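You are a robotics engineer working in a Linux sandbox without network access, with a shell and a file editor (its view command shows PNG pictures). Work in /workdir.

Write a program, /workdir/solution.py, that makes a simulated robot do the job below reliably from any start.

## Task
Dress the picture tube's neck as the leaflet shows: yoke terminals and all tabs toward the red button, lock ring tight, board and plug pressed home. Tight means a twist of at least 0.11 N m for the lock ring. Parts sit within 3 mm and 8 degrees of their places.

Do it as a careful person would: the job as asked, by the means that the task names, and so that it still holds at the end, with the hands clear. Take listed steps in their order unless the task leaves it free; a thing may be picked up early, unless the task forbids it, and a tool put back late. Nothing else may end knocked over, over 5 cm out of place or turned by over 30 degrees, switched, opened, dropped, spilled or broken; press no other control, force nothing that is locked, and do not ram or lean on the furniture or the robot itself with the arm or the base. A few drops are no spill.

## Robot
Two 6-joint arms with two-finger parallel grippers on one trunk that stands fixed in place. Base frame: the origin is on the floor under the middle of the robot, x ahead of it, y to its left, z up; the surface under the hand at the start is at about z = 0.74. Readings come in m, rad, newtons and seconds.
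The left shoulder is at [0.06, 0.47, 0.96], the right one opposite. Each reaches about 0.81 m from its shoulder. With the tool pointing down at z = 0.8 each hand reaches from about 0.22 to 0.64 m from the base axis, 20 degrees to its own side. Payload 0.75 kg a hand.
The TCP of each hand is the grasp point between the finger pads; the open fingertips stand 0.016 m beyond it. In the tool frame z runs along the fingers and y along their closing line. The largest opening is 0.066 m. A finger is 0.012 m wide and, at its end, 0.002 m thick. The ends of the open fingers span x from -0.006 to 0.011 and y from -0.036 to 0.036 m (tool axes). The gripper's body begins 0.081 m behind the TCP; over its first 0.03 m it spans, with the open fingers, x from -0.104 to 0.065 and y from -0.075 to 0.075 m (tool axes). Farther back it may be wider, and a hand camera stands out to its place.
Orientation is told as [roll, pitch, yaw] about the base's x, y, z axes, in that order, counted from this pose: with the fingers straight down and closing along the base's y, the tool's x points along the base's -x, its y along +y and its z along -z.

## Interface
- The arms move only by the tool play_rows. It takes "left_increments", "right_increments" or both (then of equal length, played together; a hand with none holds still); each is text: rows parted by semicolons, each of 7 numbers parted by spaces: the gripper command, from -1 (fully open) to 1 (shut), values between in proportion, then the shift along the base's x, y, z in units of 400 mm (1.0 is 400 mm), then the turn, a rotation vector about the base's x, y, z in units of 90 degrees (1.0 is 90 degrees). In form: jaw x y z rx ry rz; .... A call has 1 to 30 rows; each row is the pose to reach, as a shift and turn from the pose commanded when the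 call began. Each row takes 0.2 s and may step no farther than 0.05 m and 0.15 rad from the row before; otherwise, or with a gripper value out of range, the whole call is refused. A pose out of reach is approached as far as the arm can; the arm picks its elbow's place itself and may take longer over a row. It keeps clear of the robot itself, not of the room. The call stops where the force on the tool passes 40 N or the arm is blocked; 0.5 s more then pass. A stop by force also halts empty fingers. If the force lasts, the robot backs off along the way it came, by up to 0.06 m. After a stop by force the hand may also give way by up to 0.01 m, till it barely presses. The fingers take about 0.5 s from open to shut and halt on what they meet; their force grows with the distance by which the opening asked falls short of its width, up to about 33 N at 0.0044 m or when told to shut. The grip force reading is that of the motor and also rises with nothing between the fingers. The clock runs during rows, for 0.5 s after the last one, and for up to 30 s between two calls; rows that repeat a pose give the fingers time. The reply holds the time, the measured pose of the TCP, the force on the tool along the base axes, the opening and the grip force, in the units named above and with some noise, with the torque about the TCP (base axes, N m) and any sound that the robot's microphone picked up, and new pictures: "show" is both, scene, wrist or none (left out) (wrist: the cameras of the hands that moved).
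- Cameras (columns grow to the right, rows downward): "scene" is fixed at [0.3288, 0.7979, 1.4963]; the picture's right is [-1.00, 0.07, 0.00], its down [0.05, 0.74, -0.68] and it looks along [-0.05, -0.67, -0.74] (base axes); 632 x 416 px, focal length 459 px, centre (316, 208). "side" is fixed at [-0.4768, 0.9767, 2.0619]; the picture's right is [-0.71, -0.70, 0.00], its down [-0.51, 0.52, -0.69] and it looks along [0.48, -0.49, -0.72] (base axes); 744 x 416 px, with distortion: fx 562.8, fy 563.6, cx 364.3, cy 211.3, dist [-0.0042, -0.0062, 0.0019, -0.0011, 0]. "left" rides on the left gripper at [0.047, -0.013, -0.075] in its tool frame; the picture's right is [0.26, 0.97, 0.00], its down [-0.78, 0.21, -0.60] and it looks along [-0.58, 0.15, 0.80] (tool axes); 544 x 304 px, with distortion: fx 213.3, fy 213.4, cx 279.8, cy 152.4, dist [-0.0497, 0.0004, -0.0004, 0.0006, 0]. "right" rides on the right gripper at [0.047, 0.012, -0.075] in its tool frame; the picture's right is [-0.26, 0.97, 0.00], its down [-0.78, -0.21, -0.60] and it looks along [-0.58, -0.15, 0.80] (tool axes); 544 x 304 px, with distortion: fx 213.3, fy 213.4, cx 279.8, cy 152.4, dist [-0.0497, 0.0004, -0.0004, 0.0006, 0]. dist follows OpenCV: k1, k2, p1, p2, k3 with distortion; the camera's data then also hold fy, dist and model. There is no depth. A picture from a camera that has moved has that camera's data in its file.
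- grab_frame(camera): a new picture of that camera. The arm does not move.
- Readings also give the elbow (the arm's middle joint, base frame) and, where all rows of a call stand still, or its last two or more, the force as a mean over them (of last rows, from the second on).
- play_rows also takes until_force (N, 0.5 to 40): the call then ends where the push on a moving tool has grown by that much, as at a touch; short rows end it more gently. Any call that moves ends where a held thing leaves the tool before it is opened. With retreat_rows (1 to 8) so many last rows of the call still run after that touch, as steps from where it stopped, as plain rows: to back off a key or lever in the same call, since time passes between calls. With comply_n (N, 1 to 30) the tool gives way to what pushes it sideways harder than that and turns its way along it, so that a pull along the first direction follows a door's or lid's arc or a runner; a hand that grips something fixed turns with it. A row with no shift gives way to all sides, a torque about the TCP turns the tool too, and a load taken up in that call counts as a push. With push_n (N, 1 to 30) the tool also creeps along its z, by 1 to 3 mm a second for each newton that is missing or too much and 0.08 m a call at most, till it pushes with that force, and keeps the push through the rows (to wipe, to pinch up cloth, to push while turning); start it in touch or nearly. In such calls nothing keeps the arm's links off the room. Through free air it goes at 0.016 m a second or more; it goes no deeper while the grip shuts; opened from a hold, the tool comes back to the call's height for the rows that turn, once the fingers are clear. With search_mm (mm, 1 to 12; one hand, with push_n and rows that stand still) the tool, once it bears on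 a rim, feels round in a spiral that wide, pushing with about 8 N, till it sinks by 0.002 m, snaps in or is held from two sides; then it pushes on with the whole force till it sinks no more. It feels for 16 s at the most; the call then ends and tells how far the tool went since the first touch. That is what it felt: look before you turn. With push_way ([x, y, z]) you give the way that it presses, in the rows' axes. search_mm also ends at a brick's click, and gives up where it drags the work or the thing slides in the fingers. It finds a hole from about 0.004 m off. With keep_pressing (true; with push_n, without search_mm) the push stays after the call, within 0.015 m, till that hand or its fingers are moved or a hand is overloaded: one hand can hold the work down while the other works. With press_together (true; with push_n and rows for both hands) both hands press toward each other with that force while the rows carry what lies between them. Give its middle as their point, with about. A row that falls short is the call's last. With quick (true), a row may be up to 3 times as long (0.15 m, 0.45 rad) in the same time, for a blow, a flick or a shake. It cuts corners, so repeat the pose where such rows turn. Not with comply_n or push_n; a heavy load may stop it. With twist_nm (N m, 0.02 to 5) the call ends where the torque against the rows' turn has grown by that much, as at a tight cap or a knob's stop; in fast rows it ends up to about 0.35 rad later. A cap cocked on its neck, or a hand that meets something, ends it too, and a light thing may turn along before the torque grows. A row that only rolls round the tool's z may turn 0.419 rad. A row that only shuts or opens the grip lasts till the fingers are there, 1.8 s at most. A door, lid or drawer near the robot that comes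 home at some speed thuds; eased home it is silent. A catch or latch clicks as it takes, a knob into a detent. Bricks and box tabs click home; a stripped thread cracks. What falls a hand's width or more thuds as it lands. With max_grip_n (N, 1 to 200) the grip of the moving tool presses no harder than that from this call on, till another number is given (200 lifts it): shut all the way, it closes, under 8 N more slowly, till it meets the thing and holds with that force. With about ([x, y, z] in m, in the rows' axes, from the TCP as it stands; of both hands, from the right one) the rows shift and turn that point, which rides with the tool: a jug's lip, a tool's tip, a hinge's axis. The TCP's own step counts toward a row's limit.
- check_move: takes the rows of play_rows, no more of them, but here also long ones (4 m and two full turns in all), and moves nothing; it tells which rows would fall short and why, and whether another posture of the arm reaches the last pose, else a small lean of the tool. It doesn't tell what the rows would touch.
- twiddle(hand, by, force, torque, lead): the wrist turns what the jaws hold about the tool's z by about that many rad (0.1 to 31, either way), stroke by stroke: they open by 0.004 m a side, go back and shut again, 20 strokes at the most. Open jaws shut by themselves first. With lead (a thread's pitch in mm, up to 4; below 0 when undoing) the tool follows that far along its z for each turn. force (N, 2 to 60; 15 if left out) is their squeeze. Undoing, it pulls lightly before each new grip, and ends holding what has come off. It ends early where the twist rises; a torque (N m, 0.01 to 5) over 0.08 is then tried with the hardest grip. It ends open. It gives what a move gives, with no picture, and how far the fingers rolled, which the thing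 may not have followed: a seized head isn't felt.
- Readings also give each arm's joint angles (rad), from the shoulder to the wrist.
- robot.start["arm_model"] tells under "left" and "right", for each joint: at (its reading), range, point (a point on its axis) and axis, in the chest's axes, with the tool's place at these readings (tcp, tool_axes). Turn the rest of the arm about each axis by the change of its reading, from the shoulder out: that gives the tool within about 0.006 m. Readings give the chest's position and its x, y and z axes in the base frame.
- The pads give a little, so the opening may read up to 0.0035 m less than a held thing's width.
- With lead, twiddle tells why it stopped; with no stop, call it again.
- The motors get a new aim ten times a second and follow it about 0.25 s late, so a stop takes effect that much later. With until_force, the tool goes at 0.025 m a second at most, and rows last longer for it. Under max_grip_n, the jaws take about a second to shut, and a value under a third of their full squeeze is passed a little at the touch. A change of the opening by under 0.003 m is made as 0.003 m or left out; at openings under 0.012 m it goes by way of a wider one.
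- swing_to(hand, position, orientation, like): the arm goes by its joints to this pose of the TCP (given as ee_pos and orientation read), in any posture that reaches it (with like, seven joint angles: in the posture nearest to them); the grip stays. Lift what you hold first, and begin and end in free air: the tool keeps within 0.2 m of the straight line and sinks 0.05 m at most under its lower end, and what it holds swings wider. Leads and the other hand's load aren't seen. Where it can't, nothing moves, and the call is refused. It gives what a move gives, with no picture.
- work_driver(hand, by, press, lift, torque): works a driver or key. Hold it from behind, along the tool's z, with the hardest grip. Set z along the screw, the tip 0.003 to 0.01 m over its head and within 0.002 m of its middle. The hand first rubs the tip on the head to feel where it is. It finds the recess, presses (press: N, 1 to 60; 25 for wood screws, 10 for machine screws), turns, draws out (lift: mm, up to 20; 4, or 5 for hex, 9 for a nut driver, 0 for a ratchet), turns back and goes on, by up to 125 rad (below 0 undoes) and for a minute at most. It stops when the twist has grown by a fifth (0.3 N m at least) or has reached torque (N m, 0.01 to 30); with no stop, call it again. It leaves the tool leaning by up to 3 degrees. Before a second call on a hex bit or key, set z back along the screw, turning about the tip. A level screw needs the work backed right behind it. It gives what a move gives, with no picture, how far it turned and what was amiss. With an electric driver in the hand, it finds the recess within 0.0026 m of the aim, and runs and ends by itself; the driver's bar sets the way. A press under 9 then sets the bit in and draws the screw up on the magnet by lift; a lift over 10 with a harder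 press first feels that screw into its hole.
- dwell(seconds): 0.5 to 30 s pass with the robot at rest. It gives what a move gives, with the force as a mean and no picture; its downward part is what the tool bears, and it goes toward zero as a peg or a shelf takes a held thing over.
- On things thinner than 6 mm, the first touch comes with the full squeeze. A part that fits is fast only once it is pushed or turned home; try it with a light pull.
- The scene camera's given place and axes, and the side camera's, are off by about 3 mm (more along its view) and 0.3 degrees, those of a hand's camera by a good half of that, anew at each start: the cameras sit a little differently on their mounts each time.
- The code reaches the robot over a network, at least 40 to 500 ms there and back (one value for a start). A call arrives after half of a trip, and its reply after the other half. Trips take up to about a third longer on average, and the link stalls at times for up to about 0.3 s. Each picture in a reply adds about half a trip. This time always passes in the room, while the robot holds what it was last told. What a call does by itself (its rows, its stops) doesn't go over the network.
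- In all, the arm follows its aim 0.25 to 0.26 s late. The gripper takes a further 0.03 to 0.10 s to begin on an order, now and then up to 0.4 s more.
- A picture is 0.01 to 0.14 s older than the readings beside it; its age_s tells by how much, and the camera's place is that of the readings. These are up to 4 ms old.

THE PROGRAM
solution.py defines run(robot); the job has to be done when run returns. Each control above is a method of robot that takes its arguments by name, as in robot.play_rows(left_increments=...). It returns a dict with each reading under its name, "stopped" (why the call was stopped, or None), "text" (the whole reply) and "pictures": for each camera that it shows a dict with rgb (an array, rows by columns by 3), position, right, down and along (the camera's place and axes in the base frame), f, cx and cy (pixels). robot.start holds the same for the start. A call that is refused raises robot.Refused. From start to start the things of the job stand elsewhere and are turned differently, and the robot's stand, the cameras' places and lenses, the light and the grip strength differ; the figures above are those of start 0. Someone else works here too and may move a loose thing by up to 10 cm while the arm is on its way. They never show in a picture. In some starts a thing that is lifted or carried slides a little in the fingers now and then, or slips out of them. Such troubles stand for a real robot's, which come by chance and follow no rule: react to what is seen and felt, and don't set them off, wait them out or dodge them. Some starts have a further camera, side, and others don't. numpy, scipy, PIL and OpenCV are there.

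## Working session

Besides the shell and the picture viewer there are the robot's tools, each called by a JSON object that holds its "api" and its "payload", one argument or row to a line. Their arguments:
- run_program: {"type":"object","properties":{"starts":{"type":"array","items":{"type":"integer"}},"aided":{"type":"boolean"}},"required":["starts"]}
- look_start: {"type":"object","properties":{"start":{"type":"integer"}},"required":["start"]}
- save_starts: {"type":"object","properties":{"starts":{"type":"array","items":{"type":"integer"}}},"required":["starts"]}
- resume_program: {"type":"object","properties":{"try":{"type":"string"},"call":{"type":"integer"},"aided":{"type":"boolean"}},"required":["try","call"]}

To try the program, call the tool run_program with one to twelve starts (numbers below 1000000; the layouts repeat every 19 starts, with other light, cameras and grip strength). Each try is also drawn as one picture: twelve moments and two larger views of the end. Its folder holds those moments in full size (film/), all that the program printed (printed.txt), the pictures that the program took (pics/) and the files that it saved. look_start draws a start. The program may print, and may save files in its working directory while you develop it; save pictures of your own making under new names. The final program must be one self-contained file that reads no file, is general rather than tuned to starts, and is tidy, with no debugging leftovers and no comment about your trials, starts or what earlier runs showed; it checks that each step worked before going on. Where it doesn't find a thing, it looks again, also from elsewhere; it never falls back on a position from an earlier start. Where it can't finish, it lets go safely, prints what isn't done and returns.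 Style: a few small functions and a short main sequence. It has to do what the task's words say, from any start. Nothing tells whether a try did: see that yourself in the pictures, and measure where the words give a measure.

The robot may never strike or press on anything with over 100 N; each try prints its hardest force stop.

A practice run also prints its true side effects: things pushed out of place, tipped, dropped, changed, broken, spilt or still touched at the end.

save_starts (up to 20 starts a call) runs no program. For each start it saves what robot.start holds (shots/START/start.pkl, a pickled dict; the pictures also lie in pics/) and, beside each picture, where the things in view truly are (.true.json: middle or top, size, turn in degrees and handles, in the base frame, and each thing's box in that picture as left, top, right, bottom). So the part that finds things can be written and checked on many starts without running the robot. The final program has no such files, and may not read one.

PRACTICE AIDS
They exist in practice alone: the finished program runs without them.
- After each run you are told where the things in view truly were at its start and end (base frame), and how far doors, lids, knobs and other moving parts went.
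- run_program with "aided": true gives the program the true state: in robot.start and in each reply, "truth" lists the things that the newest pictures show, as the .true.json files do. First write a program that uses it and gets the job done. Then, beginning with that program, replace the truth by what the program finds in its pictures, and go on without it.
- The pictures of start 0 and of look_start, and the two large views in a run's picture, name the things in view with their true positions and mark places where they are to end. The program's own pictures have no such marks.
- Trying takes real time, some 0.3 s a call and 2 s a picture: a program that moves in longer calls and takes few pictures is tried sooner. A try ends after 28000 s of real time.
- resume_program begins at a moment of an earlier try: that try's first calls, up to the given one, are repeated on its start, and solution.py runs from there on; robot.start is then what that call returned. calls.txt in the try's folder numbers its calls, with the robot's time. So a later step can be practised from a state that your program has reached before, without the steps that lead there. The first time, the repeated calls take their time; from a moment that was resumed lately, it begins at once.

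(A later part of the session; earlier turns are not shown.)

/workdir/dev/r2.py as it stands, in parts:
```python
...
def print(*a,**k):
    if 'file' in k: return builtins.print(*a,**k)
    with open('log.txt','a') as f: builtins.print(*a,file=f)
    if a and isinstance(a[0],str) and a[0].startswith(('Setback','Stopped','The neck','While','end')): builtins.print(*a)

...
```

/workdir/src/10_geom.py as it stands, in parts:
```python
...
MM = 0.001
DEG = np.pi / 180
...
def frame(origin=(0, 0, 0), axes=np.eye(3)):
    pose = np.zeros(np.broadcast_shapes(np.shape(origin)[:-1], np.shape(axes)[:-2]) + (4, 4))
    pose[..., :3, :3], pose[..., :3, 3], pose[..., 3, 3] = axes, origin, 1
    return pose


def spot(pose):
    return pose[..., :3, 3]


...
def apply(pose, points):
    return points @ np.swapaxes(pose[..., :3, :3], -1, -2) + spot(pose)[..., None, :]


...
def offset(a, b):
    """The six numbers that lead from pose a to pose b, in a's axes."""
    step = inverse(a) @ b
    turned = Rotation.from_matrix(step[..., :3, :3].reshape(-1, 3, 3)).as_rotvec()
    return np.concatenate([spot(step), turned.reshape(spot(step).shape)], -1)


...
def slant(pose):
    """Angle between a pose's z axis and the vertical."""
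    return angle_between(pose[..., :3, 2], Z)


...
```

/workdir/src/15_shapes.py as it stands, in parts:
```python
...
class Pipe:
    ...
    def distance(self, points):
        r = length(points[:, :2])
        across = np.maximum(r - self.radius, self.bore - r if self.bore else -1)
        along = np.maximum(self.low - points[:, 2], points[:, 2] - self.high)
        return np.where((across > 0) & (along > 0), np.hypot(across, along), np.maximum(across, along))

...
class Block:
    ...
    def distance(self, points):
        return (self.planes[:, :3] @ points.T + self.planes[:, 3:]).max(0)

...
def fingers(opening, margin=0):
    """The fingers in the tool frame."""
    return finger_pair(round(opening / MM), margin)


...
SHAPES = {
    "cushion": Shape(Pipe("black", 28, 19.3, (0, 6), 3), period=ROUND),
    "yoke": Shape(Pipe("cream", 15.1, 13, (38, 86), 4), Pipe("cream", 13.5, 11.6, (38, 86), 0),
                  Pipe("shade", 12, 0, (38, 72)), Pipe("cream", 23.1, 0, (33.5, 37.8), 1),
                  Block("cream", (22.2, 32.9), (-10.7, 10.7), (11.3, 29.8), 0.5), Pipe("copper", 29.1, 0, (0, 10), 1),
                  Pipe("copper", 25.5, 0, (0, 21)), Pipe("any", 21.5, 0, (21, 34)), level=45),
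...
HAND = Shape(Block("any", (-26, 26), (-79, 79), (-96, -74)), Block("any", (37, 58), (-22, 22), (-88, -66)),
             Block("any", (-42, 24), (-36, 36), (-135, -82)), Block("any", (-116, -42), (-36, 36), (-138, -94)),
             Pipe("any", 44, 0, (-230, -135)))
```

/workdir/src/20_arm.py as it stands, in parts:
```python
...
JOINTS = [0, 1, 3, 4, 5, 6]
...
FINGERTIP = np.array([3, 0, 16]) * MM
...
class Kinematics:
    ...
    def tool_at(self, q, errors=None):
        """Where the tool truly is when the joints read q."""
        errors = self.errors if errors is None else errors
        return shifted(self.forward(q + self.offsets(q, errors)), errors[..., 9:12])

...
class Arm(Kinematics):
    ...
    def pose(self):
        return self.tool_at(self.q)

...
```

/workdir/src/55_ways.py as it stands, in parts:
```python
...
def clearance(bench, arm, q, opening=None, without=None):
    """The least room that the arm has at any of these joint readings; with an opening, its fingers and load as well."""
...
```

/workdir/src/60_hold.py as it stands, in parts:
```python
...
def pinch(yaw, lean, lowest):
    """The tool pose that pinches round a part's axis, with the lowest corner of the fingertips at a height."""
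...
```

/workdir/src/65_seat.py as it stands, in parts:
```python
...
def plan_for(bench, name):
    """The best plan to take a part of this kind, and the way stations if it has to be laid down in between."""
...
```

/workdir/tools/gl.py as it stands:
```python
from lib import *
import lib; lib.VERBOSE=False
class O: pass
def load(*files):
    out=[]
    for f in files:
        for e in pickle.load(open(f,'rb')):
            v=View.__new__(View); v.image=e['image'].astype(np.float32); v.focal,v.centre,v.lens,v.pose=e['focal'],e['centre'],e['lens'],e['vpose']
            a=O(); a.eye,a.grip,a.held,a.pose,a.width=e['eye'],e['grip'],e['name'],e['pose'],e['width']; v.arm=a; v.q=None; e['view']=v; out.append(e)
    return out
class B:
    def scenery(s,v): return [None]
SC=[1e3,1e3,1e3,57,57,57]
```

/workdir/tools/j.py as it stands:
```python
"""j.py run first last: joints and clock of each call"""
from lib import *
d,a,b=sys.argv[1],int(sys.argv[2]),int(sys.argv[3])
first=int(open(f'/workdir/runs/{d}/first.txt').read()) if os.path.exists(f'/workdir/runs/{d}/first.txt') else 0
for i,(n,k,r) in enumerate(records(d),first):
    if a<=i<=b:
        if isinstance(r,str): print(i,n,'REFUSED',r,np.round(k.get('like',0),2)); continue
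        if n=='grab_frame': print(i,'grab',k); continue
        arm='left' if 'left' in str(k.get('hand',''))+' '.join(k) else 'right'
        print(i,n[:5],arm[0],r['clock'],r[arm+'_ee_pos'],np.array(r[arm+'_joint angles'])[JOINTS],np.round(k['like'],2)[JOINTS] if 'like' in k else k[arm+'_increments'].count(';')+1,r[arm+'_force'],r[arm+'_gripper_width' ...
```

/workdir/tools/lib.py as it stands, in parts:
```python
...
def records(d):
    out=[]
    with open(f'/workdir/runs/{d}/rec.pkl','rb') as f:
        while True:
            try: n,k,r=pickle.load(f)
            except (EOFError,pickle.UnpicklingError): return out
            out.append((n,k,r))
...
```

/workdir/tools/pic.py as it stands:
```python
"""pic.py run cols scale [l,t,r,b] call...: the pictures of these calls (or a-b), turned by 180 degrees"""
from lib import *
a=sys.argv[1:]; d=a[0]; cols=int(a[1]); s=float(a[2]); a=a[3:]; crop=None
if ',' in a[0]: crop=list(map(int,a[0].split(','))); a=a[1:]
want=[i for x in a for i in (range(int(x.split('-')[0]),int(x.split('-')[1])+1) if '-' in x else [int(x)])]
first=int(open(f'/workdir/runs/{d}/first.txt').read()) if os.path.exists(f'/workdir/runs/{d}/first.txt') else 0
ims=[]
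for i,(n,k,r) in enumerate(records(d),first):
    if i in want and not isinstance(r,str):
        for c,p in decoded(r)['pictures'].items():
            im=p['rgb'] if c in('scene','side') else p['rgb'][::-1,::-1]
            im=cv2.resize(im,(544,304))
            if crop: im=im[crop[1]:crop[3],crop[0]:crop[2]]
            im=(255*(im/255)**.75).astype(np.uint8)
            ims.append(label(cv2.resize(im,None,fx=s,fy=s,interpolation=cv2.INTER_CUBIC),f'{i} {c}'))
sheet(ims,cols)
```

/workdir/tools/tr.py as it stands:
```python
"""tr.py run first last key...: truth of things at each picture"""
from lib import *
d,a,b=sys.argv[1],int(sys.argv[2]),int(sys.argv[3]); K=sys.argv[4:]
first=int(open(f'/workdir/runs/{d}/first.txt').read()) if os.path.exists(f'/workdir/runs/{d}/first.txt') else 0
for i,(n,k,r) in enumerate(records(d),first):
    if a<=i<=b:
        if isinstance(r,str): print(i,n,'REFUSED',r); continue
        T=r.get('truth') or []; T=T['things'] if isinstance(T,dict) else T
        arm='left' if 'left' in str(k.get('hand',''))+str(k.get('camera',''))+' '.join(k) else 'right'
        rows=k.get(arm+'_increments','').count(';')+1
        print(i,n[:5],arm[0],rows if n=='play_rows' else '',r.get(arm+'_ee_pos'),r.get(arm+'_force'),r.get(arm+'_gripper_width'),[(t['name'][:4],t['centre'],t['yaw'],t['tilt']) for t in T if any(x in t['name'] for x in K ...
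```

```bash
cd /workdir; cd tools; python3 j.py 048_start100 808 826; cat ../runs/048_start100/bias.txt | grep plug | tr '\n' ';'
```

```text
808 grab {'camera': 'right'}
809 play_ r 1459.9 [0.3787, -0.0017, 0.9826] [ 0.94  0.74  0.7   0.09  1.58 -0.63] 3 [5.5, 7.6, 2.2] 0.0343  
810 swing r 1461.2 [0.443, -0.0654, 1.0662] [ 0.78  0.59  0.7   0.09  1.59 -0.64] [ 0.79  0.56  0.69  0.09  1.58 -0.63] [1.4, 0.5, -1.8] 0.0343  
811 swing r 1464.5 [0.3502, -0.3611, 0.7979] [ 0.59  0.46  2.   -0.41  1.12  2.64] [ 0.59  0.44  2.   -0.42  1.12  2.64] [3.8, 2.1, -3.4] 0.0343  
812 grab {'camera': 'right'}
813 play_ r 1466.8 [0.3478, -0.3736, 0.7754] [ 0.56  0.51  2.03 -0.42  1.05  2.63] 6 [1.6, 1.3, -0.4] 0.0343  
814 play_ r 1468.3 [0.3464, -0.3759, 0.7766] [ 0.56  0.5   2.04 -0.43  1.06  2.63] 4 [-0.6, -0.5, -0.4] 0.0343  
815 play_ r 1469.8 [0.3474, -0.3752, 0.777] [ 0.56  0.5   2.03 -0.43  1.06  2.63] 4 [-1.1, -1.3, -0.6] 0.0343  
816 grab {'camera': 'right'}
817 play_ r 1471.9 [0.3462, -0.382, 0.7616] [ 0.55  0.53  2.06 -0.47  1.    2.67] 5 [0.7, 2.3, 4.8] 0.0347  
818 play_ r 1473.4 [0.3461, -0.382, 0.7617] [ 0.56  0.53  2.06 -0.47  1.    2.69] 4 [-0.1, 2.8, 6.8] 0.0347  
819 play_ r 1474.8 [0.3462, -0.3819, 0.7616] [ 0.56  0.53  2.06 -0.47  1.    2.68] 4 [0.6, 3.6, 8.4] 0.0347  
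820 play_ r 1476.3 [0.346, -0.3819, 0.7616] [ 0.56  0.53  2.06 -0.47  0.99  2.68] 4 [-1.6, 2.0, 8.9] 0.0343  
821 play_ r 1479.2 [0.3475, -0.3675, 0.8028] [ 0.58  0.44  2.02 -0.42  1.12  2.63] 11 [-1.7, -0.6, -1.4] 0.0343  
822 play_ r 1482.0 [0.35, -0.3522, 0.8431] [ 0.61  0.36  1.97 -0.38  1.25  2.59] 11 [0.2, 1.6, -1.8] 0.0343  
823 play_ r 1485.0 [0.3523, -0.3369, 0.8845] [ 0.64  0.3   1.88 -0.35  1.39  2.56] 11 [1.6, 1.5, -1.1] 0.0343  
824 swing r 1489.3 [0.3552, -0.3775, 0.7949] [ 0.17  0.25  2.28  0.37  0.63 -1.69] [ 0.16  0.23  2.28  0.37  0.63 -1.69] [6.3, 2.9, -4.0] 0.0343  
825 grab {'camera': 'right'}
826 swing r 1494.3 [0.3275, -0.3818, 0.7956] [ 0.38  0.3   2.2  -0.12  0.87  2.84] [ 0.39  0.29  2.19 -0.12  0.88  2.85] [-1.4, -0.7, 0.7] 0.0343  
891 plug right -0.44 0.98 1.35 1 0.8 67;895 plug right -0.15 0.54 0.01 1 1.4 68;897 plug right -0.59 0.15 0.57 2 0.6 66;900 plug right -0.41 -0.66 0.76 1 0.2 66;902 plug right -0.10 0.27 0.30 2 0.5 66;904 plug right -0.50 0.59 0.62 2 0.6 66;907 plug right -0.47 -0.60 0.78 1 0.3 66;909 plug right 0.04 0.31 0.73 2 0.6 66;918 plug right -0.18 0.44 0.66 3 0.3 66;920 plug right 0.19 0.48 0.48 3 0.6 66;923 plug right 0.53 0.26 0.22 3 0.3 66;925 plug right 0.51 0.96 0.38 3 0.5 66;930 plug right 0.83 0.65 0.62 3 0.6 66;933 plug right 0.34 0.21 0.15 3 0.3 66;936 plug right 0.66 -0.04 0.09 4 0.2 66;938 plug right 0.42 0.20 0.52 3 0.6 66;991 plug right -0.35 0.42 0.12 2 0.4 57;996 plug right -0.28 1.08 0.26 1 0.3 57;1002 plug right -0.49 0.91 -0.11 1 0.3 57;1005 plug right -1.08 0.34 -0.40 0 0.5 58;1007 plug right -0.37 0.61 0.06 1 0.4 57;1010 plug right -0.11 0.48 -0.62 1 0.3 57;1013 plug right -0.95 0.35 -1.05 0 0.3 57;1015 plug right -0.94 0.68 -0.23 1 0.6 57;1022 plug right -0.80 0.19 -0.54 1 0.2 57;1025 plug right -0.71 -1.15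 -0.62 0 0.3 57;1031 plug right -0.06 0.76 -0.01 0 0.5 57;1033 plug right -1.02 0.71 -0.50 0 0.2 57;1036 plug right -0.92 0.83 -0.49 4 0.1 57;1038 plug right -1.34 0.65 -0.83 4 0.4 57;1112 plug right 2.42 -1.01 0.17 1 12.5 66;1121 plug right 6.49 -1.76 -1.51 17 0.4 50;
```

```bash
cd /workdir/tools && cat > k2.py <<'E'
from lib import *
import lib
def restore(path):
    class U(pickle.Unpickler):
        def persistent_load(s,k): return None if k=='*robot' else vars(lib)[k]
        def find_class(s,m,n): return vars(lib)[n] if n in vars(lib) and not m.startswith('numpy') else super().find_class(m,n)
    return U(open(path,'rb')).load()
if __name__=='__main__':
  for d,cp,calls in (('048_start100',808,(817,820)),('048_start105',824,None)):
    b=restore(f'/workdir/runs/{d}/cp_{cp}.pkl'); lib.VERBOSE=False
    plan,_=plan_for(b,'plug'); arm=plan.arm; goal=plan.mark.pose@plan.grasp.tool
    print(spot(plan.mark.pose@frame(8*MM*Z))*1e3,'hand slant',180-slant(goal)/DEG,'tip',spot(goal@frame(FINGERTIP))*1e3,'lowest',apply(goal,fingers(plan.grasp.opening).points)[:,2].min()*1e3,plan.grasp.opening,'clear',clearance(b,arm,plan.q,plan.grasp.opening,plan.mark)*1e3,clearance(b,arm,plan.q,None,plan.mark)*1e3)
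    R=records(d)
    for i in range(cp+2,cp+16):
        n,k,r=R[i]
        if n=='play_rows':
            q=np.array(r['right_joint angles'])[JOINTS]; P=arm.tool_at(q); print(i,offset(goal,P)*[1e3,1e3,1e3,57,57,57],'lowest %.1f'%(apply(P,fingers(plan.grasp.opening).points)[:,2].min()*1e3),r['right_force'],r['right_gripper_width'])
E
python3 k2.py; python3 pic.py 048_start100 2 1.5 812 816; cp ../v/a.png ../v/b.png;  python3 pic.py 048_start105 2 1.5 828-836; python3 -c "
from PIL import Image
a=Image.open('/workdir/v/a.png');b=Image.open('/workdir/v/b.png');W=Image.new('RGB',(a.width,a.height+b.height));W.paste(b,(0,0));W.paste(a,(0,b.height));W.save('/workdir/v/a.png')"
```

```text
[ 343.03 -383.08  745.96] hand slant 30.00114133938095 tip [ 342.62 -385.29  742.07] lowest 739.5508442621755 0.034 clear 2.5508513481679014 27.560682655447977
813 [  1.93   1.18 -19.25   1.18   0.7   -0.12] lowest 754.9 [1.6, 1.3, -0.4] 0.0343
814 [ -1.1   -0.43 -18.91   1.11   0.17  -0.46] lowest 756.1 [-0.6, -0.5, -0.4] 0.0343
815 [ -0.5    0.5  -19.6    1.     0.29  -0.4 ] lowest 756.4 [-1.1, -1.3, -0.6] 0.0343
817 [ 1.08  0.61 -2.71 -0.07  0.21 -0.19] lowest 741.3 [0.7, 2.3, 4.8] 0.0347
818 [ 1.51  0.45 -3.67 -0.34  0.18  0.22] lowest 741.9 [-0.1, 2.8, 6.8] 0.0347
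819 [ 1.05  0.74 -3.4  -0.28  0.18 -0.19] lowest 742.0 [0.6, 3.6, 8.4] 0.0347
820 [ 1.41  0.93 -3.41 -0.34  0.28 -0.19] lowest 741.8 [-1.6, 2.0, 8.9] 0.0343
821 [ -6.65  -0.08 -46.54  -0.16   0.24  -0.08] lowest 783.2 [-1.7, -0.6, -1.4] 0.0343
822 [-13.18  -0.37 -88.73  -0.16   0.33  -0.15] lowest 823.0 [0.2, 1.6, -1.8] 0.0343
823 [ -20.11   -0.43 -132.69   -0.07    0.48   -0.12] lowest 864.5 [1.6, 1.5, -1.1] 0.0343
   direct 3.0759774446259183 ferry 3.9823501554064724 48 16.392236553
[ 248.48 -370.24  750.09] hand slant 41.9395695630198 tip [ 250.78 -371.64  747.51] lowest 740.1656446815191 0.026000000000000002 clear 3.164621459963099 5.214402335718906
830 [ -2.81   1.02 -21.23  -0.42  -1.12  -0.14] lowest 754.3 [3.2, -1.0, -0.2] 0.0264
831 [  0.72  -1.1  -19.63  -0.09   0.01  -0.02] lowest 754.9 [1.7, -0.6, -0.1] 0.0264
832 [ -0.59  -0.54 -19.63  -0.25  -0.37   0.05] lowest 754.2 [2.4, 1.4, -1.1] 0.0264
834 [-1.73 -1.15 -2.96 -0.56 -0.85 -0.24] lowest 740.8 [5.4, -4.5, 3.4] 0.0266
835 [-1.97 -0.79 -2.83 -0.72 -0.97  0.27] lowest 740.7 [3.0, -5.0, 6.7] 0.0262
836 [-2.07 -0.35 -2.84 -0.85 -1.   -0.02] lowest 740.7 [5.1, -12.2, 16.7] 0.0267
837 [ 11.7    1.24 -41.63  -0.46  -0.22   0.22] lowest 778.5 [-1.9, 2.3, -1.7] 0.0264
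838 [ 22.11   4.39 -82.13  -0.3   -0.09   0.4 ] lowest 815.9 [-1.6, 0.7, -2.0] 0.0264
839 [  30.28    8.35 -122.99   -0.38   -0.1     0.34] lowest 852.3 [2.0, -0.8, -1.4] 0.0264
```

View /workdir/v/a.png

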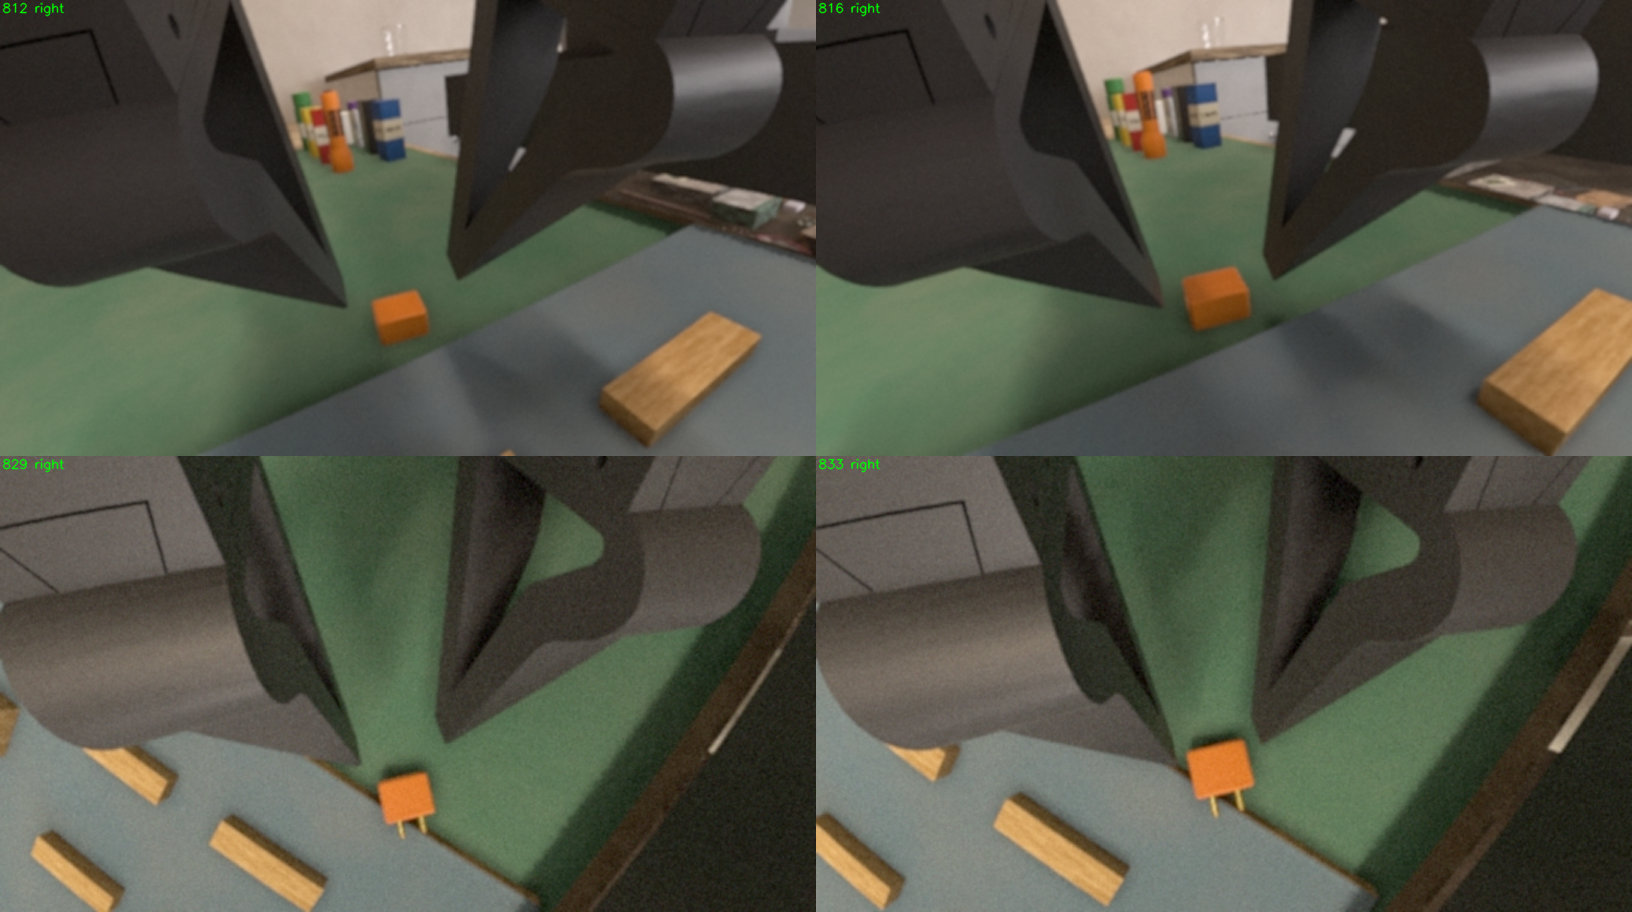

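```bash
cd /workdir/tools && cat > k3.py <<'E'
from lib import *
for d,a in (('048_start101',1225),('048_start100',880),('048_start105',915)):
    R=records(d); print(d)
    for i in range(a,len(R)):
        n,k,r=R[i]
        if isinstance(r,str) or n!='play_rows': continue
        rows=(k.get('right_increments') or k.get('left_increments')).count(';')+1
        T=r['truth']; T=T['things'] if isinstance(T,dict) else T
        p=[t for t in T if 'plug' in t['name']]; b=[t for t in T if 'neck board' in t['name']]
        if p and b and p[0]['centre'][2]>.94 and p[0]['centre'][2]<.9595: print(' ',i,rows,(np.array(p[0]['centre'])-b[0]['centre'])*1e3,p[0]['yaw'],p[0]['tilt'],r['right_force'],r.get('heard') or '')
E
python3 k3.py
```

```text
048_start101
  1254 27 [-1. -1. 23.] 90.0 3 [-1.6, -0.8, 0.0] 
  1255 27 [-1.  1. 23.] 90.0 3 [-1.5, -3.6, 1.0] 
  1259 4 [-1.  1. 24.] 90.0 2 [-0.8, 0.9, -1.2] 
  1269 27 [ 0.  0. 23.] 90.0 1 [-0.6, -0.7, 1.3] 
  1270 27 [ 0.  1. 22.] 90.0 1 [-1.6, -0.4, 2.7] 
  1274 4 [ 0. -2. 24.] 90.0 1 [1.4, 2.8, -1.3] 
  1278 27 [-1. -1. 24.] 90.0 2 [1.0, 0.4, -0.1] 
  1279 27 [-1. -1. 23.] 90.0 2 [0.4, -1.4, 1.2] 
  1283 4 [ 3. -1. 24.] 89.0 2 [0.0, -0.4, -0.6] 
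  1284 4 [ 3. -1. 24.] 90.0 2 [-1.2, -2.2, -1.7] 
  1288 27 [ 3.  0. 24.] 90.0 2 [0.3, -2.6, 0.0] 
  1289 27 [ 3.  0. 24.] 90.0 2 [1.0, -0.5, 1.3] 
  1351 27 [ 0.  0. 24.] 90.0 1 [2.2, 6.0, 0.4] 
  1352 27 [ 4. -1. 24.] 89.0 0 [0.4, 5.5, 2.0] 
  1359 27 [ 0.  0. 24.] 89.0 1 [-1.4, -0.5, 0.0] 
  1360 27 [ 0.  1. 23.] 89.0 0 [-0.2, 0.5, 0.5] 
  1362 4 [ 0.  1. 23.] 90.0 1 [-2.5, -0.1, 12.8] 
  1363 4 [ 0.  0. 20.] 90.0 1 [-2.4, -7.0, 10.0] 
  1364 4 [ 0.  0. 16.] 90.0 1 [-1.9, -3.9, 10.7] snap
  1365 2 [ 0.  0. 16.] 90.0 1 [-0.7, -2.9, -1.0] 
  1366 3 [ 0.  0. 16.] 90.0 1 [0.3, -1.8, -0.8] 
  1367 5 [ 0.  0. 16.] 90.0 1 [-1.4, -3.3, -1.1] 
  1369 5 [ 0.  0. 16.] 90.0 1 [2.0, 7.3, 1.0] 
  1371 5 [ 0.  0. 16.] 90.0 1 [-0.6, -2.2, -0.4] 
048_start100
  898 27 [ 0.  1. 23.] -90.0 1 [-0.3, 1.1, -0.4] 
  899 27 [ 0.  1. 23.] -90.0 1 [-1.4, -3.5, 2.4] 
  905 27 [ 0.  1. 23.] -90.0 2 [-0.5, 2.3, 0.2] 
  906 27 [ 0.  1. 23.] -90.0 1 [-2.5, -5.2, 2.4] 
  921 27 [ 0.  0. 24.] -90.0 3 [-0.5, -3.2, -0.4] 
  922 27 [ 0.  1. 23.] -90.0 3 [0.7, 0.8, 1.7] 
  931 4 [ 3.  0. 24.] -90.0 3 [-0.5, -4.9, -1.0] 
  934 27 [ 4.  2. 24.] -90.0 4 [0.4, 1.7, -0.2] 
  935 27 [ 4.  1. 24.] -90.0 4 [0.1, 0.8, 1.6] 
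  1004 27 [ 0.  2. 24.] -90.0 0 [-0.1, 1.5, 1.6] 
  1011 27 [ 0.  0. 24.] -90.0 0 [-0.4, 1.1, 1.1] 
  1012 27 [ 0.  1. 24.] -90.0 0 [-0.6, -2.6, 1.6] 
  1016 4 [-3.  0. 24.] -90.0 1 [-0.5, 0.7, -1.0] 
  1023 27 [-2.  0. 24.] -90.0 0 [0.0, 1.0, -1.0] 
  1024 27 [ 0.  0. 24.] -90.0 0 [0.0, -0.9, 1.1] 
  1034 27 [ 1.  2. 24.] -90.0 0 [-0.7, 0.5, -0.1] 
  1035 27 [ 1.  1. 23.] -90.0 4 [-1.5, -4.1, 1.9] 
  1119 27 [-7.  1. 22.] -91.0 18 [-0.9, -1.9, -2.2] 
  1120 27 [-6.  1. 19.] -91.0 17 [-1.2, -0.8, -1.2] 
  1122 4 [-6.  0. 18.] -91.0 17 [0.1, 1.2, 9.3] 
  1123 4 [-6.  0. 18.] -91.0 17 [-2.4, -4.5, 9.1] 
  1124 4 [-6.  0. 18.] -91.0 17 [-3.6, -6.1, 11.8] 
  1125 4 [-6.  0. 18.] -91.0 16 [-0.7, 0.8, 15.4] 
  1126 4 [-6.  0. 18.] -91.0 16 [-2.4, -3.6, 16.7] 
  1127 4 [-6.  0. 18.] -91.0 16 [-2.5, -4.7, 17.5] 
  1128 2 [-6.  0. 18.] -91.0 16 [-1.0, -5.5, -2.7] 
048_start105
  923 27 [-2.  0. 24.] 90.0 9 [-1.3, -2.2, -0.8] 
  924 27 [-2.  1. 24.] 90.0 9 [0.1, -3.2, 1.6] 
  933 4 [-2.  0. 24.] 89.0 11 [0.7, 0.1, -2.0] 
  936 27 [-2.  0. 24.] 89.0 11 [-0.4, 3.9, -0.4] 
  937 27 [ 0.  1. 24.] 89.0 11 [0.8, 2.3, -0.2] 
  946 27 [ 0.  0. 24.] 89.0 11 [1.1, 1.2, -0.9] 
  947 27 [ 2.  0. 23.] 89.0 10 [1.6, 2.7, 0.1] 
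  949 4 [ 2.  0. 22.] 89.0 10 [1.4, 5.3, 10.1] 
  950 4 [ 2.  0. 21.] 89.0 10 [0.0, -4.0, 10.3] 
  951 4 [ 2.  0. 21.] 89.0 10 [-0.7, -0.7, 14.7] 
  952 4 [ 2.  0. 21.] 89.0 9 [-1.3, -5.1, 15.2] 
  953 4 [ 2.  0. 21.] 89.0 9 [-1.4, -5.0, 16.7] 
  954 4 [ 2.  0. 21.] 89.0 9 [0.2, 2.1, 20.5] 
  955 2 [ 2.  0. 21.] 89.0 9 [0.1, -4.3, 0.2] 
  956 3 [ 1.  0. 21.] 90.0 4 [-1.2, -3.5, -2.0] 
  957 5 [ 1.  0. 21.] 90.0 4 [2.3, 7.5, 0.0] 
  959 5 [ 1.  0. 21.] 90.0 4 [2.2, 8.1, 0.0] 
  964 3 [ 1.  0. 21.] 90.0 4 [5.9, 10.1, 1.0] 
  968 3 [ 1.  0. 21.] 90.0 4 [2.1, 3.4, 1.7] 
  972 3 [ 1.  0. 21.] 90.0 4 [2.1, 4.1, 0.7] 
  976 3 [ 1.  0. 21.] 90.0 4 [1.4, 1.9, 0.8] 
  980 3 [ 1.  0. 21.] 90.0 4 [0.9, 2.6, 0.6] 
  984 3 [ 1.  0. 21.] 90.0 4 [-3.6, -5.0, 0.4] 
  988 3 [ 1.  0. 21.] 90.0 4 [-3.5, -4.5, 0.1] 
```

```bash
cd /workdir/tools && cat gs2.py y7.py | head -60; cat ../runs/048_start105/bias.txt | grep plug | tr '\n' ';'; python3 tr.py 048_start105 893 917 plug | cut -c1-170;  python3 tr.py 048_start100 1100 1119 plug | cut -c1-170
```

```text
"""gs2.py out.pkl name runs...: in-hand views (all looks while holding) of these parts, by replay"""
from lib import *
import lib; lib.VERBOSE=False
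out=[]; names=sys.argv[2].split(',')
_look=Arm.look
def look(arm):
    v=_look(arm); rob=arm.robot
    if arm.held:
        T=rob.R[rob.n][2].get('truth'); T=T['things'] if isinstance(T,dict) else T
        out.append(dict(d=D,n=rob.n,fresh=False,name=arm.held,grip=arm.grip.copy(),pose=arm.pose,eye=arm.eye,width=arm.width,image=v.image.astype(np.float16),focal=v.focal,centre=v.centre,lens=v.lens,vpose=v.pose,
          truth=true_near(T,arm.held,arm.pose@arm.grip) if T else None,others=[([k for k,s in SHAPES.items() if s is sh],p) for sh,p in B.scenery(v)[:-1]]))
    return v
Arm.look=look
import io,contextlib,re
for D in sys.argv[3:]:
    for line in open(f'/workdir/runs/{D}/log.txt'):
        m=re.match(r'== checkpoint (\d+) (.*) cpu',line)
        if m and m[2] in names:
            B=replay_from(D,int(m[1]))
            try:
                with contextlib.redirect_stdout(io.StringIO()): place_part(B,m[2])
            except (Replay.End,Trouble,Lost) as e: pass
            print(D,m[1],len(out),flush=True)
pickle.dump(out,open(sys.argv[1],'wb'))
from gl import *
E=[e for e in load('/tmp/g47.pkl') if e['name']==sys.argv[1]]
ims=[]
for e in E[int(sys.argv[2]):int(sys.argv[3])]:
    v=e['view']; oth=[(SHAPES[k[0]],p) for k,p in e['others'] if k]
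    im=overlay(v,[(HELD_SHAPES[e["name"]],inverse(e['eye'])@e['grip'],oth)],380)
    ims.append(label(im,f"{e['d'][4:]} {e['n']}"))
print(len(E)); sheet(ims,4)
925 plug right 2.40 -0.62 -0.41 9 0.5 59;938 plug right 2.19 0.11 -0.36 11 0.6 57;948 plug right 2.17 -0.19 -0.67 10 0.3 57;893 swing r  [0.2617, -0.3866, 0.7962] [4.6, 2.7, -3.7] 0.0264 [('spar', [0.247, -0.368, 0.751], 42.0, 105)]  
894 grab_ r  None None None [('spar', [0.247, -0.368, 0.751], 42.0, 105)]  
895 play_ r 3 [0.2613, -0.387, 0.7959] [3.2, 1.3, -2.7] 0.0343 [('spar', [0.247, -0.368, 0.751], 42.0, 105)]  
896 swing r  [0.2903, -0.4127, 0.8218] [-4.8, 2.5, 2.5] 0.0343 [('spar', [0.247, -0.368, 0.751], 42.0, 105)]  
897 swing r  [0.2694, -0.4081, 0.7924] [-1.8, -0.3, 1.8] 0.0343 [('spar', [0.247, -0.368, 0.751], 42.0, 105)]  
898 grab_ r  None None None [('spar', [0.247, -0.368, 0.751], 42.0, 105)]  
899 play_ r 6 [0.263, -0.3933, 0.7726] [0.6, -0.6, 0.0] 0.0343 [('spar', [0.247, -0.368, 0.751], 42.0, 105)]  
900 play_ r 4 [0.2613, -0.3922, 0.7728] [-0.3, 0.6, 0.2] 0.0343 [('spar', [0.247, -0.368, 0.751], 42.0, 105)]  
901 play_ r 4 [0.2628, -0.3925, 0.7722] [2.2, -1.1, -2.0] 0.0343 [('spar', [0.247, -0.368, 0.751], 42.0, 105)]  
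902 grab_ r  None None None [('spar', [0.247, -0.368, 0.751], 42.0, 105)]  
903 play_ r 5 [0.2571, -0.3812, 0.7572] [1.8, -2.3, 2.2] 0.0345 [('spar', [0.247, -0.368, 0.751], 42.0, 105)]  
904 play_ r 4 [0.2572, -0.3812, 0.7572] [3.6, -4.0, 2.8] 0.0347 [('spar', [0.247, -0.368, 0.751], 42.0, 105)]  
905 play_ r 3 [0.2575, -0.381, 0.7571] [2.7, -2.8, 1.8] 0.0187 [('spar', [0.247, -0.368, 0.751], 42.0, 105)]  
906 play_ r 11 [0.2632, -0.3983, 0.7947] [-1.8, 1.1, -0.6] 0.0187 [('spar', [0.253, -0.385, 0.788], 42.0, 106)]  
907 grab_ r  None None None [('spar', [0.253, -0.385, 0.788], 42.0, 106)]  
908 swing r  [0.3805, -0.3165, 0.8624] [-5.4, -4.8, 0.9] 0.0187 [('spar', [0.375, -0.322, 0.848], 78.0, 64)]  
909 swing r  [0.3472, -0.0282, 1.1415] [-2.2, -9.0, -2.3] 0.0187 [('spar', [0.361, -0.024, 1.129], 91.0, 18)]  
910 swing r  [0.3554, 0.0038, 0.9835] [0.3, 0.2, 3.0] 0.0187 [('spar', [0.369, 0.004, 0.97], 91.0, 0)]  
911 play_ r 4 [0.3584, -0.0005, 0.9749] [0.3, -0.9, 0.0] 0.0187 [('spar', [0.371, -0.001, 0.961], 90.0, 1)]  
912 play_ r 4 [0.3589, -0.0003, 0.976] [-0.8, -2.9, -0.7] 0.0187 [('spar', [0.372, -0.001, 0.962], 90.0, 0)]  
913 grab_ r  None None None [('spar', [0.372, -0.001, 0.962], 90.0, 0)]  
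914 play_ r 7 [0.3621, 0.0015, 0.9811] [0.7, -0.4, -1.7] 0.0187 [('spar', [0.373, 0.001, 0.965], 90.0, 11)]  
915 grab_ r  None None None [('spar', [0.373, 0.001, 0.965], 90.0, 11)]  
916 play_ r 4 [0.3589, 0.0025, 0.976] [-0.9, -0.3, -1.7] 0.0187 [('spar', [0.37, 0.002, 0.961], 90.0, 9)]  
917 play_ r 4 [0.3637, -0.0, 0.9785] [-0.3, -1.6, -1.4] 0.0187 [('spar', [0.375, -0.001, 0.963], 90.0, 9)]  
1100 play_ r 4 [0.3706, -0.1633, 0.7861] [1.2, 1.5, -0.8] 0.0339 [('spar', [0.351, -0.16, 0.754], -90.0, 90)]  
1101 play_ r 4 [0.3699, -0.1633, 0.7873] [0.0, -0.5, -0.6] 0.0339 [('spar', [0.351, -0.16, 0.754], -90.0, 90)]  
1102 grab_ r  None None None [('spar', [0.351, -0.16, 0.754], -90.0, 90)]  
1103 play_ r 6 [0.3639, -0.1621, 0.7686] [0.3, -1.1, -1.0] 0.0339 [('spar', [0.351, -0.16, 0.754], -90.0, 90)]  
1104 play_ r 4 [0.3635, -0.1623, 0.7678] [-0.6, 0.2, -0.7] 0.0339 [('spar', [0.351, -0.16, 0.754], -90.0, 90)]  
1105 play_ r 3 [0.3629, -0.1623, 0.7689] [-3.5, -2.2, 0.2] 0.0189 [('spar', [0.351, -0.16, 0.755], -90.0, 90)]  
1106 play_ r 11 [0.3753, -0.1617, 0.8101] [4.5, 4.1, -2.3] 0.0189 [('spar', [0.363, -0.159, 0.796], -90.0, 90)]  
1107 grab_ r  None None None [('spar', [0.363, -0.159, 0.796], -90.0, 90)]  
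1108 swing r  [0.3944, -0.1469, 0.947] [4.7, 3.0, -2.6] 0.0189 [('spar', [0.385, -0.141, 0.933], -88.0, 77)]  
1109 swing r  [0.4284, -0.0678, 1.0647] [-3.6, -7.6, -1.3] 0.0189 [('spar', [0.434, -0.062, 1.051], -99.0, 9)]  
1110 swing r  [0.364, -0.0038, 0.9834] [-2.6, -9.0, -0.1] 0.0189 [('spar', [0.368, 0.001, 0.968], -91.0, 1)]  
1111 play_ r 4 [0.3689, -0.0055, 0.9795] [0.2, 0.3, -1.3] 0.0189 [('spar', [0.373, 0.0, 0.964], -91.0, 1)]  
1112 grab_ r  None None None [('spar', [0.373, 0.0, 0.964], -91.0, 1)]  
1113 play_ r 8 [0.3719, -0.0058, 0.9823] [0.3, 0.7, 0.1] 0.0189 [('spar', [0.373, 0.0, 0.966], -91.0, 14)]  
1114 grab_ r  None None None [('spar', [0.373, 0.0, 0.966], -91.0, 14)]  
1115 play_ r 4 [0.3666, -0.0051, 0.9814] [-1.1, -4.1, -1.4] 0.0189 [('spar', [0.367, 0.0, 0.965], -91.0, 17)]  
1116 grab_ r  None None None [('spar', [0.367, 0.0, 0.965], -91.0, 17)]  
1117 play_ r 4 [0.3681, -0.0042, 0.9794] [1.5, 3.0, 0.0] 0.0189 [('spar', [0.369, 0.002, 0.963], -91.0, 17)]  
1118 grab_ r  None None None [('spar', [0.369, 0.002, 0.963], -91.0, 17)]  
1119 play_ r 27 [0.367, -0.0045, 0.9728] [-0.9, -1.9, -2.2] 0.0189 [('spar', [0.368, 0.001, 0.957], -91.0, 18)]  
```

```bash
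cd /workdir/tools && cat gl.py; python3 pic.py 048_start105 3 3 190,110,370,250 907 913 915; cp ../v/a.png ../v/b.png;  python3 pic.py 048_start100 3 3 190,110,370,250 1107 1112 891; python3 -c "
from PIL import Image
a=Image.open('/workdir/v/a.png');b=Image.open('/workdir/v/b.png');W=Image.new('RGB',(a.width,a.height+b.height));W.paste(b,(0,0));W.paste(a,(0,b.height));W.save('/workdir/v/a.png')"
```

```text
from lib import *
import lib; lib.VERBOSE=False
class O: pass
def load(*files):
    out=[]
    for f in files:
        for e in pickle.load(open(f,'rb')):
            v=View.__new__(View); v.image=e['image'].astype(np.float32); v.focal,v.centre,v.lens,v.pose=e['focal'],e['centre'],e['lens'],e['vpose']
            a=O(); a.eye,a.grip,a.held,a.pose,a.width=e['eye'],e['grip'],e['name'],e['pose'],e['width']; v.arm=a; v.q=None; e['view']=v; out.append(e)
    return out
class B:
    def scenery(s,v): return [None]
SC=[1e3,1e3,1e3,57,57,57]
```

View /workdir/v/a.png

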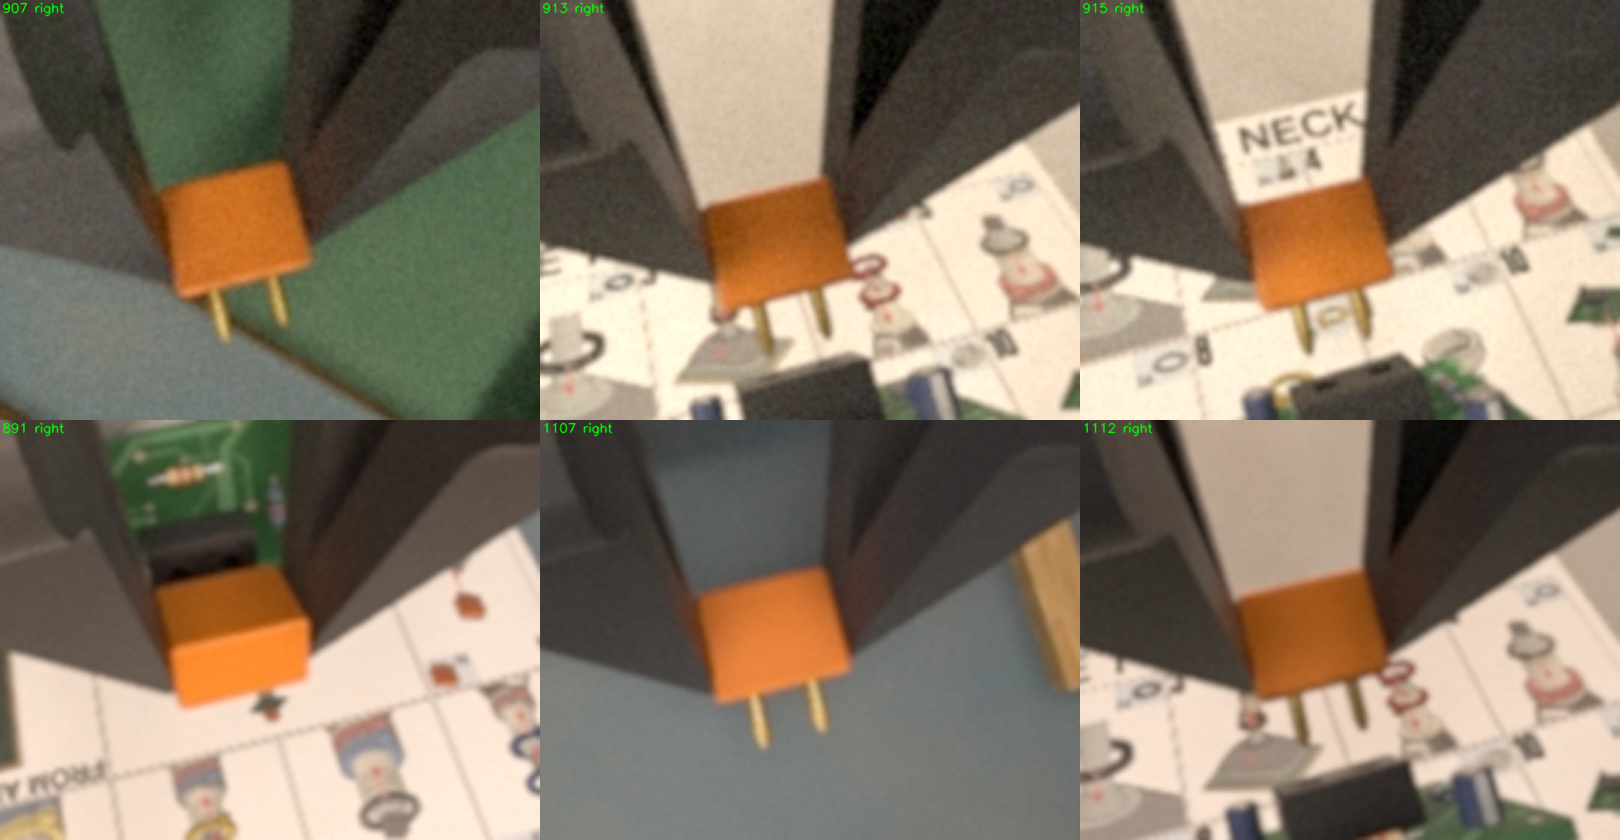

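```bash
cd /workdir/tools && cat > k4.py <<'E'
from lib import *
T=SHAPES['tube']
for lean in range(-48,49,8):
    g=pinch(0,lean*DEG,-5*MM); row=[]
    for drop in (0,10,20,30,40,50):
        P=frame((70+drop)*MM*Z)@g
        row.append(min(T.distance(frame(),apply(P,HAND.points)).min()-2*MM, HAND.distance(P,T.points).min()-2*MM)*1e3)
    print(lean,np.array(row))
E
python3 k4.py; cat ed.py
```

```text
-48 [ 7.29  5.21  9.45 13.89 17.46 20.92]
-40 [-6.75 -3.23 -0.15  7.89 12.63 15.93]
-32 [-11.18  -7.82  -6.95   1.53   8.21  18.21]
-24 [-13.05 -10.23  -8.62  -1.23   7.27  14.8 ]
-16 [-7.09 -9.54 -4.37  0.93  7.47 14.86]
-8 [-12.99 -13.06 -11.16  -1.25   8.13  16.35]
0 [-24. -14. -12.  -2.   8.  18.]
8 [-22.96 -13.06 -11.16  -1.25   7.51  17.11]
16 [-19.91 -10.29  -8.68   0.93   8.15  18.1 ]
24 [-7.51 -5.74  0.47  4.05  9.97 19.47]
32 [-2.08  2.85  6.88  9.53 12.81 21.63]
40 [ 9.25 12.77 12.43 17.79 23.57 24.91]
48 [20.17 21.21 22.44 26.59 30.83 32.47]
def edit(name,*pairs):
    p=f'/workdir/src/{name}.py'; s=open(p).read()
    for a,b in pairs:
        if isinstance(a,tuple):
            i=s.index(a[0]); j=s.index(a[1],i) if a[1] else len(s); s=s[:i]+b+s[j:]
        else:
            assert a in s,a; s=s.replace(a,b)
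    open(p,'w').write(s)
```

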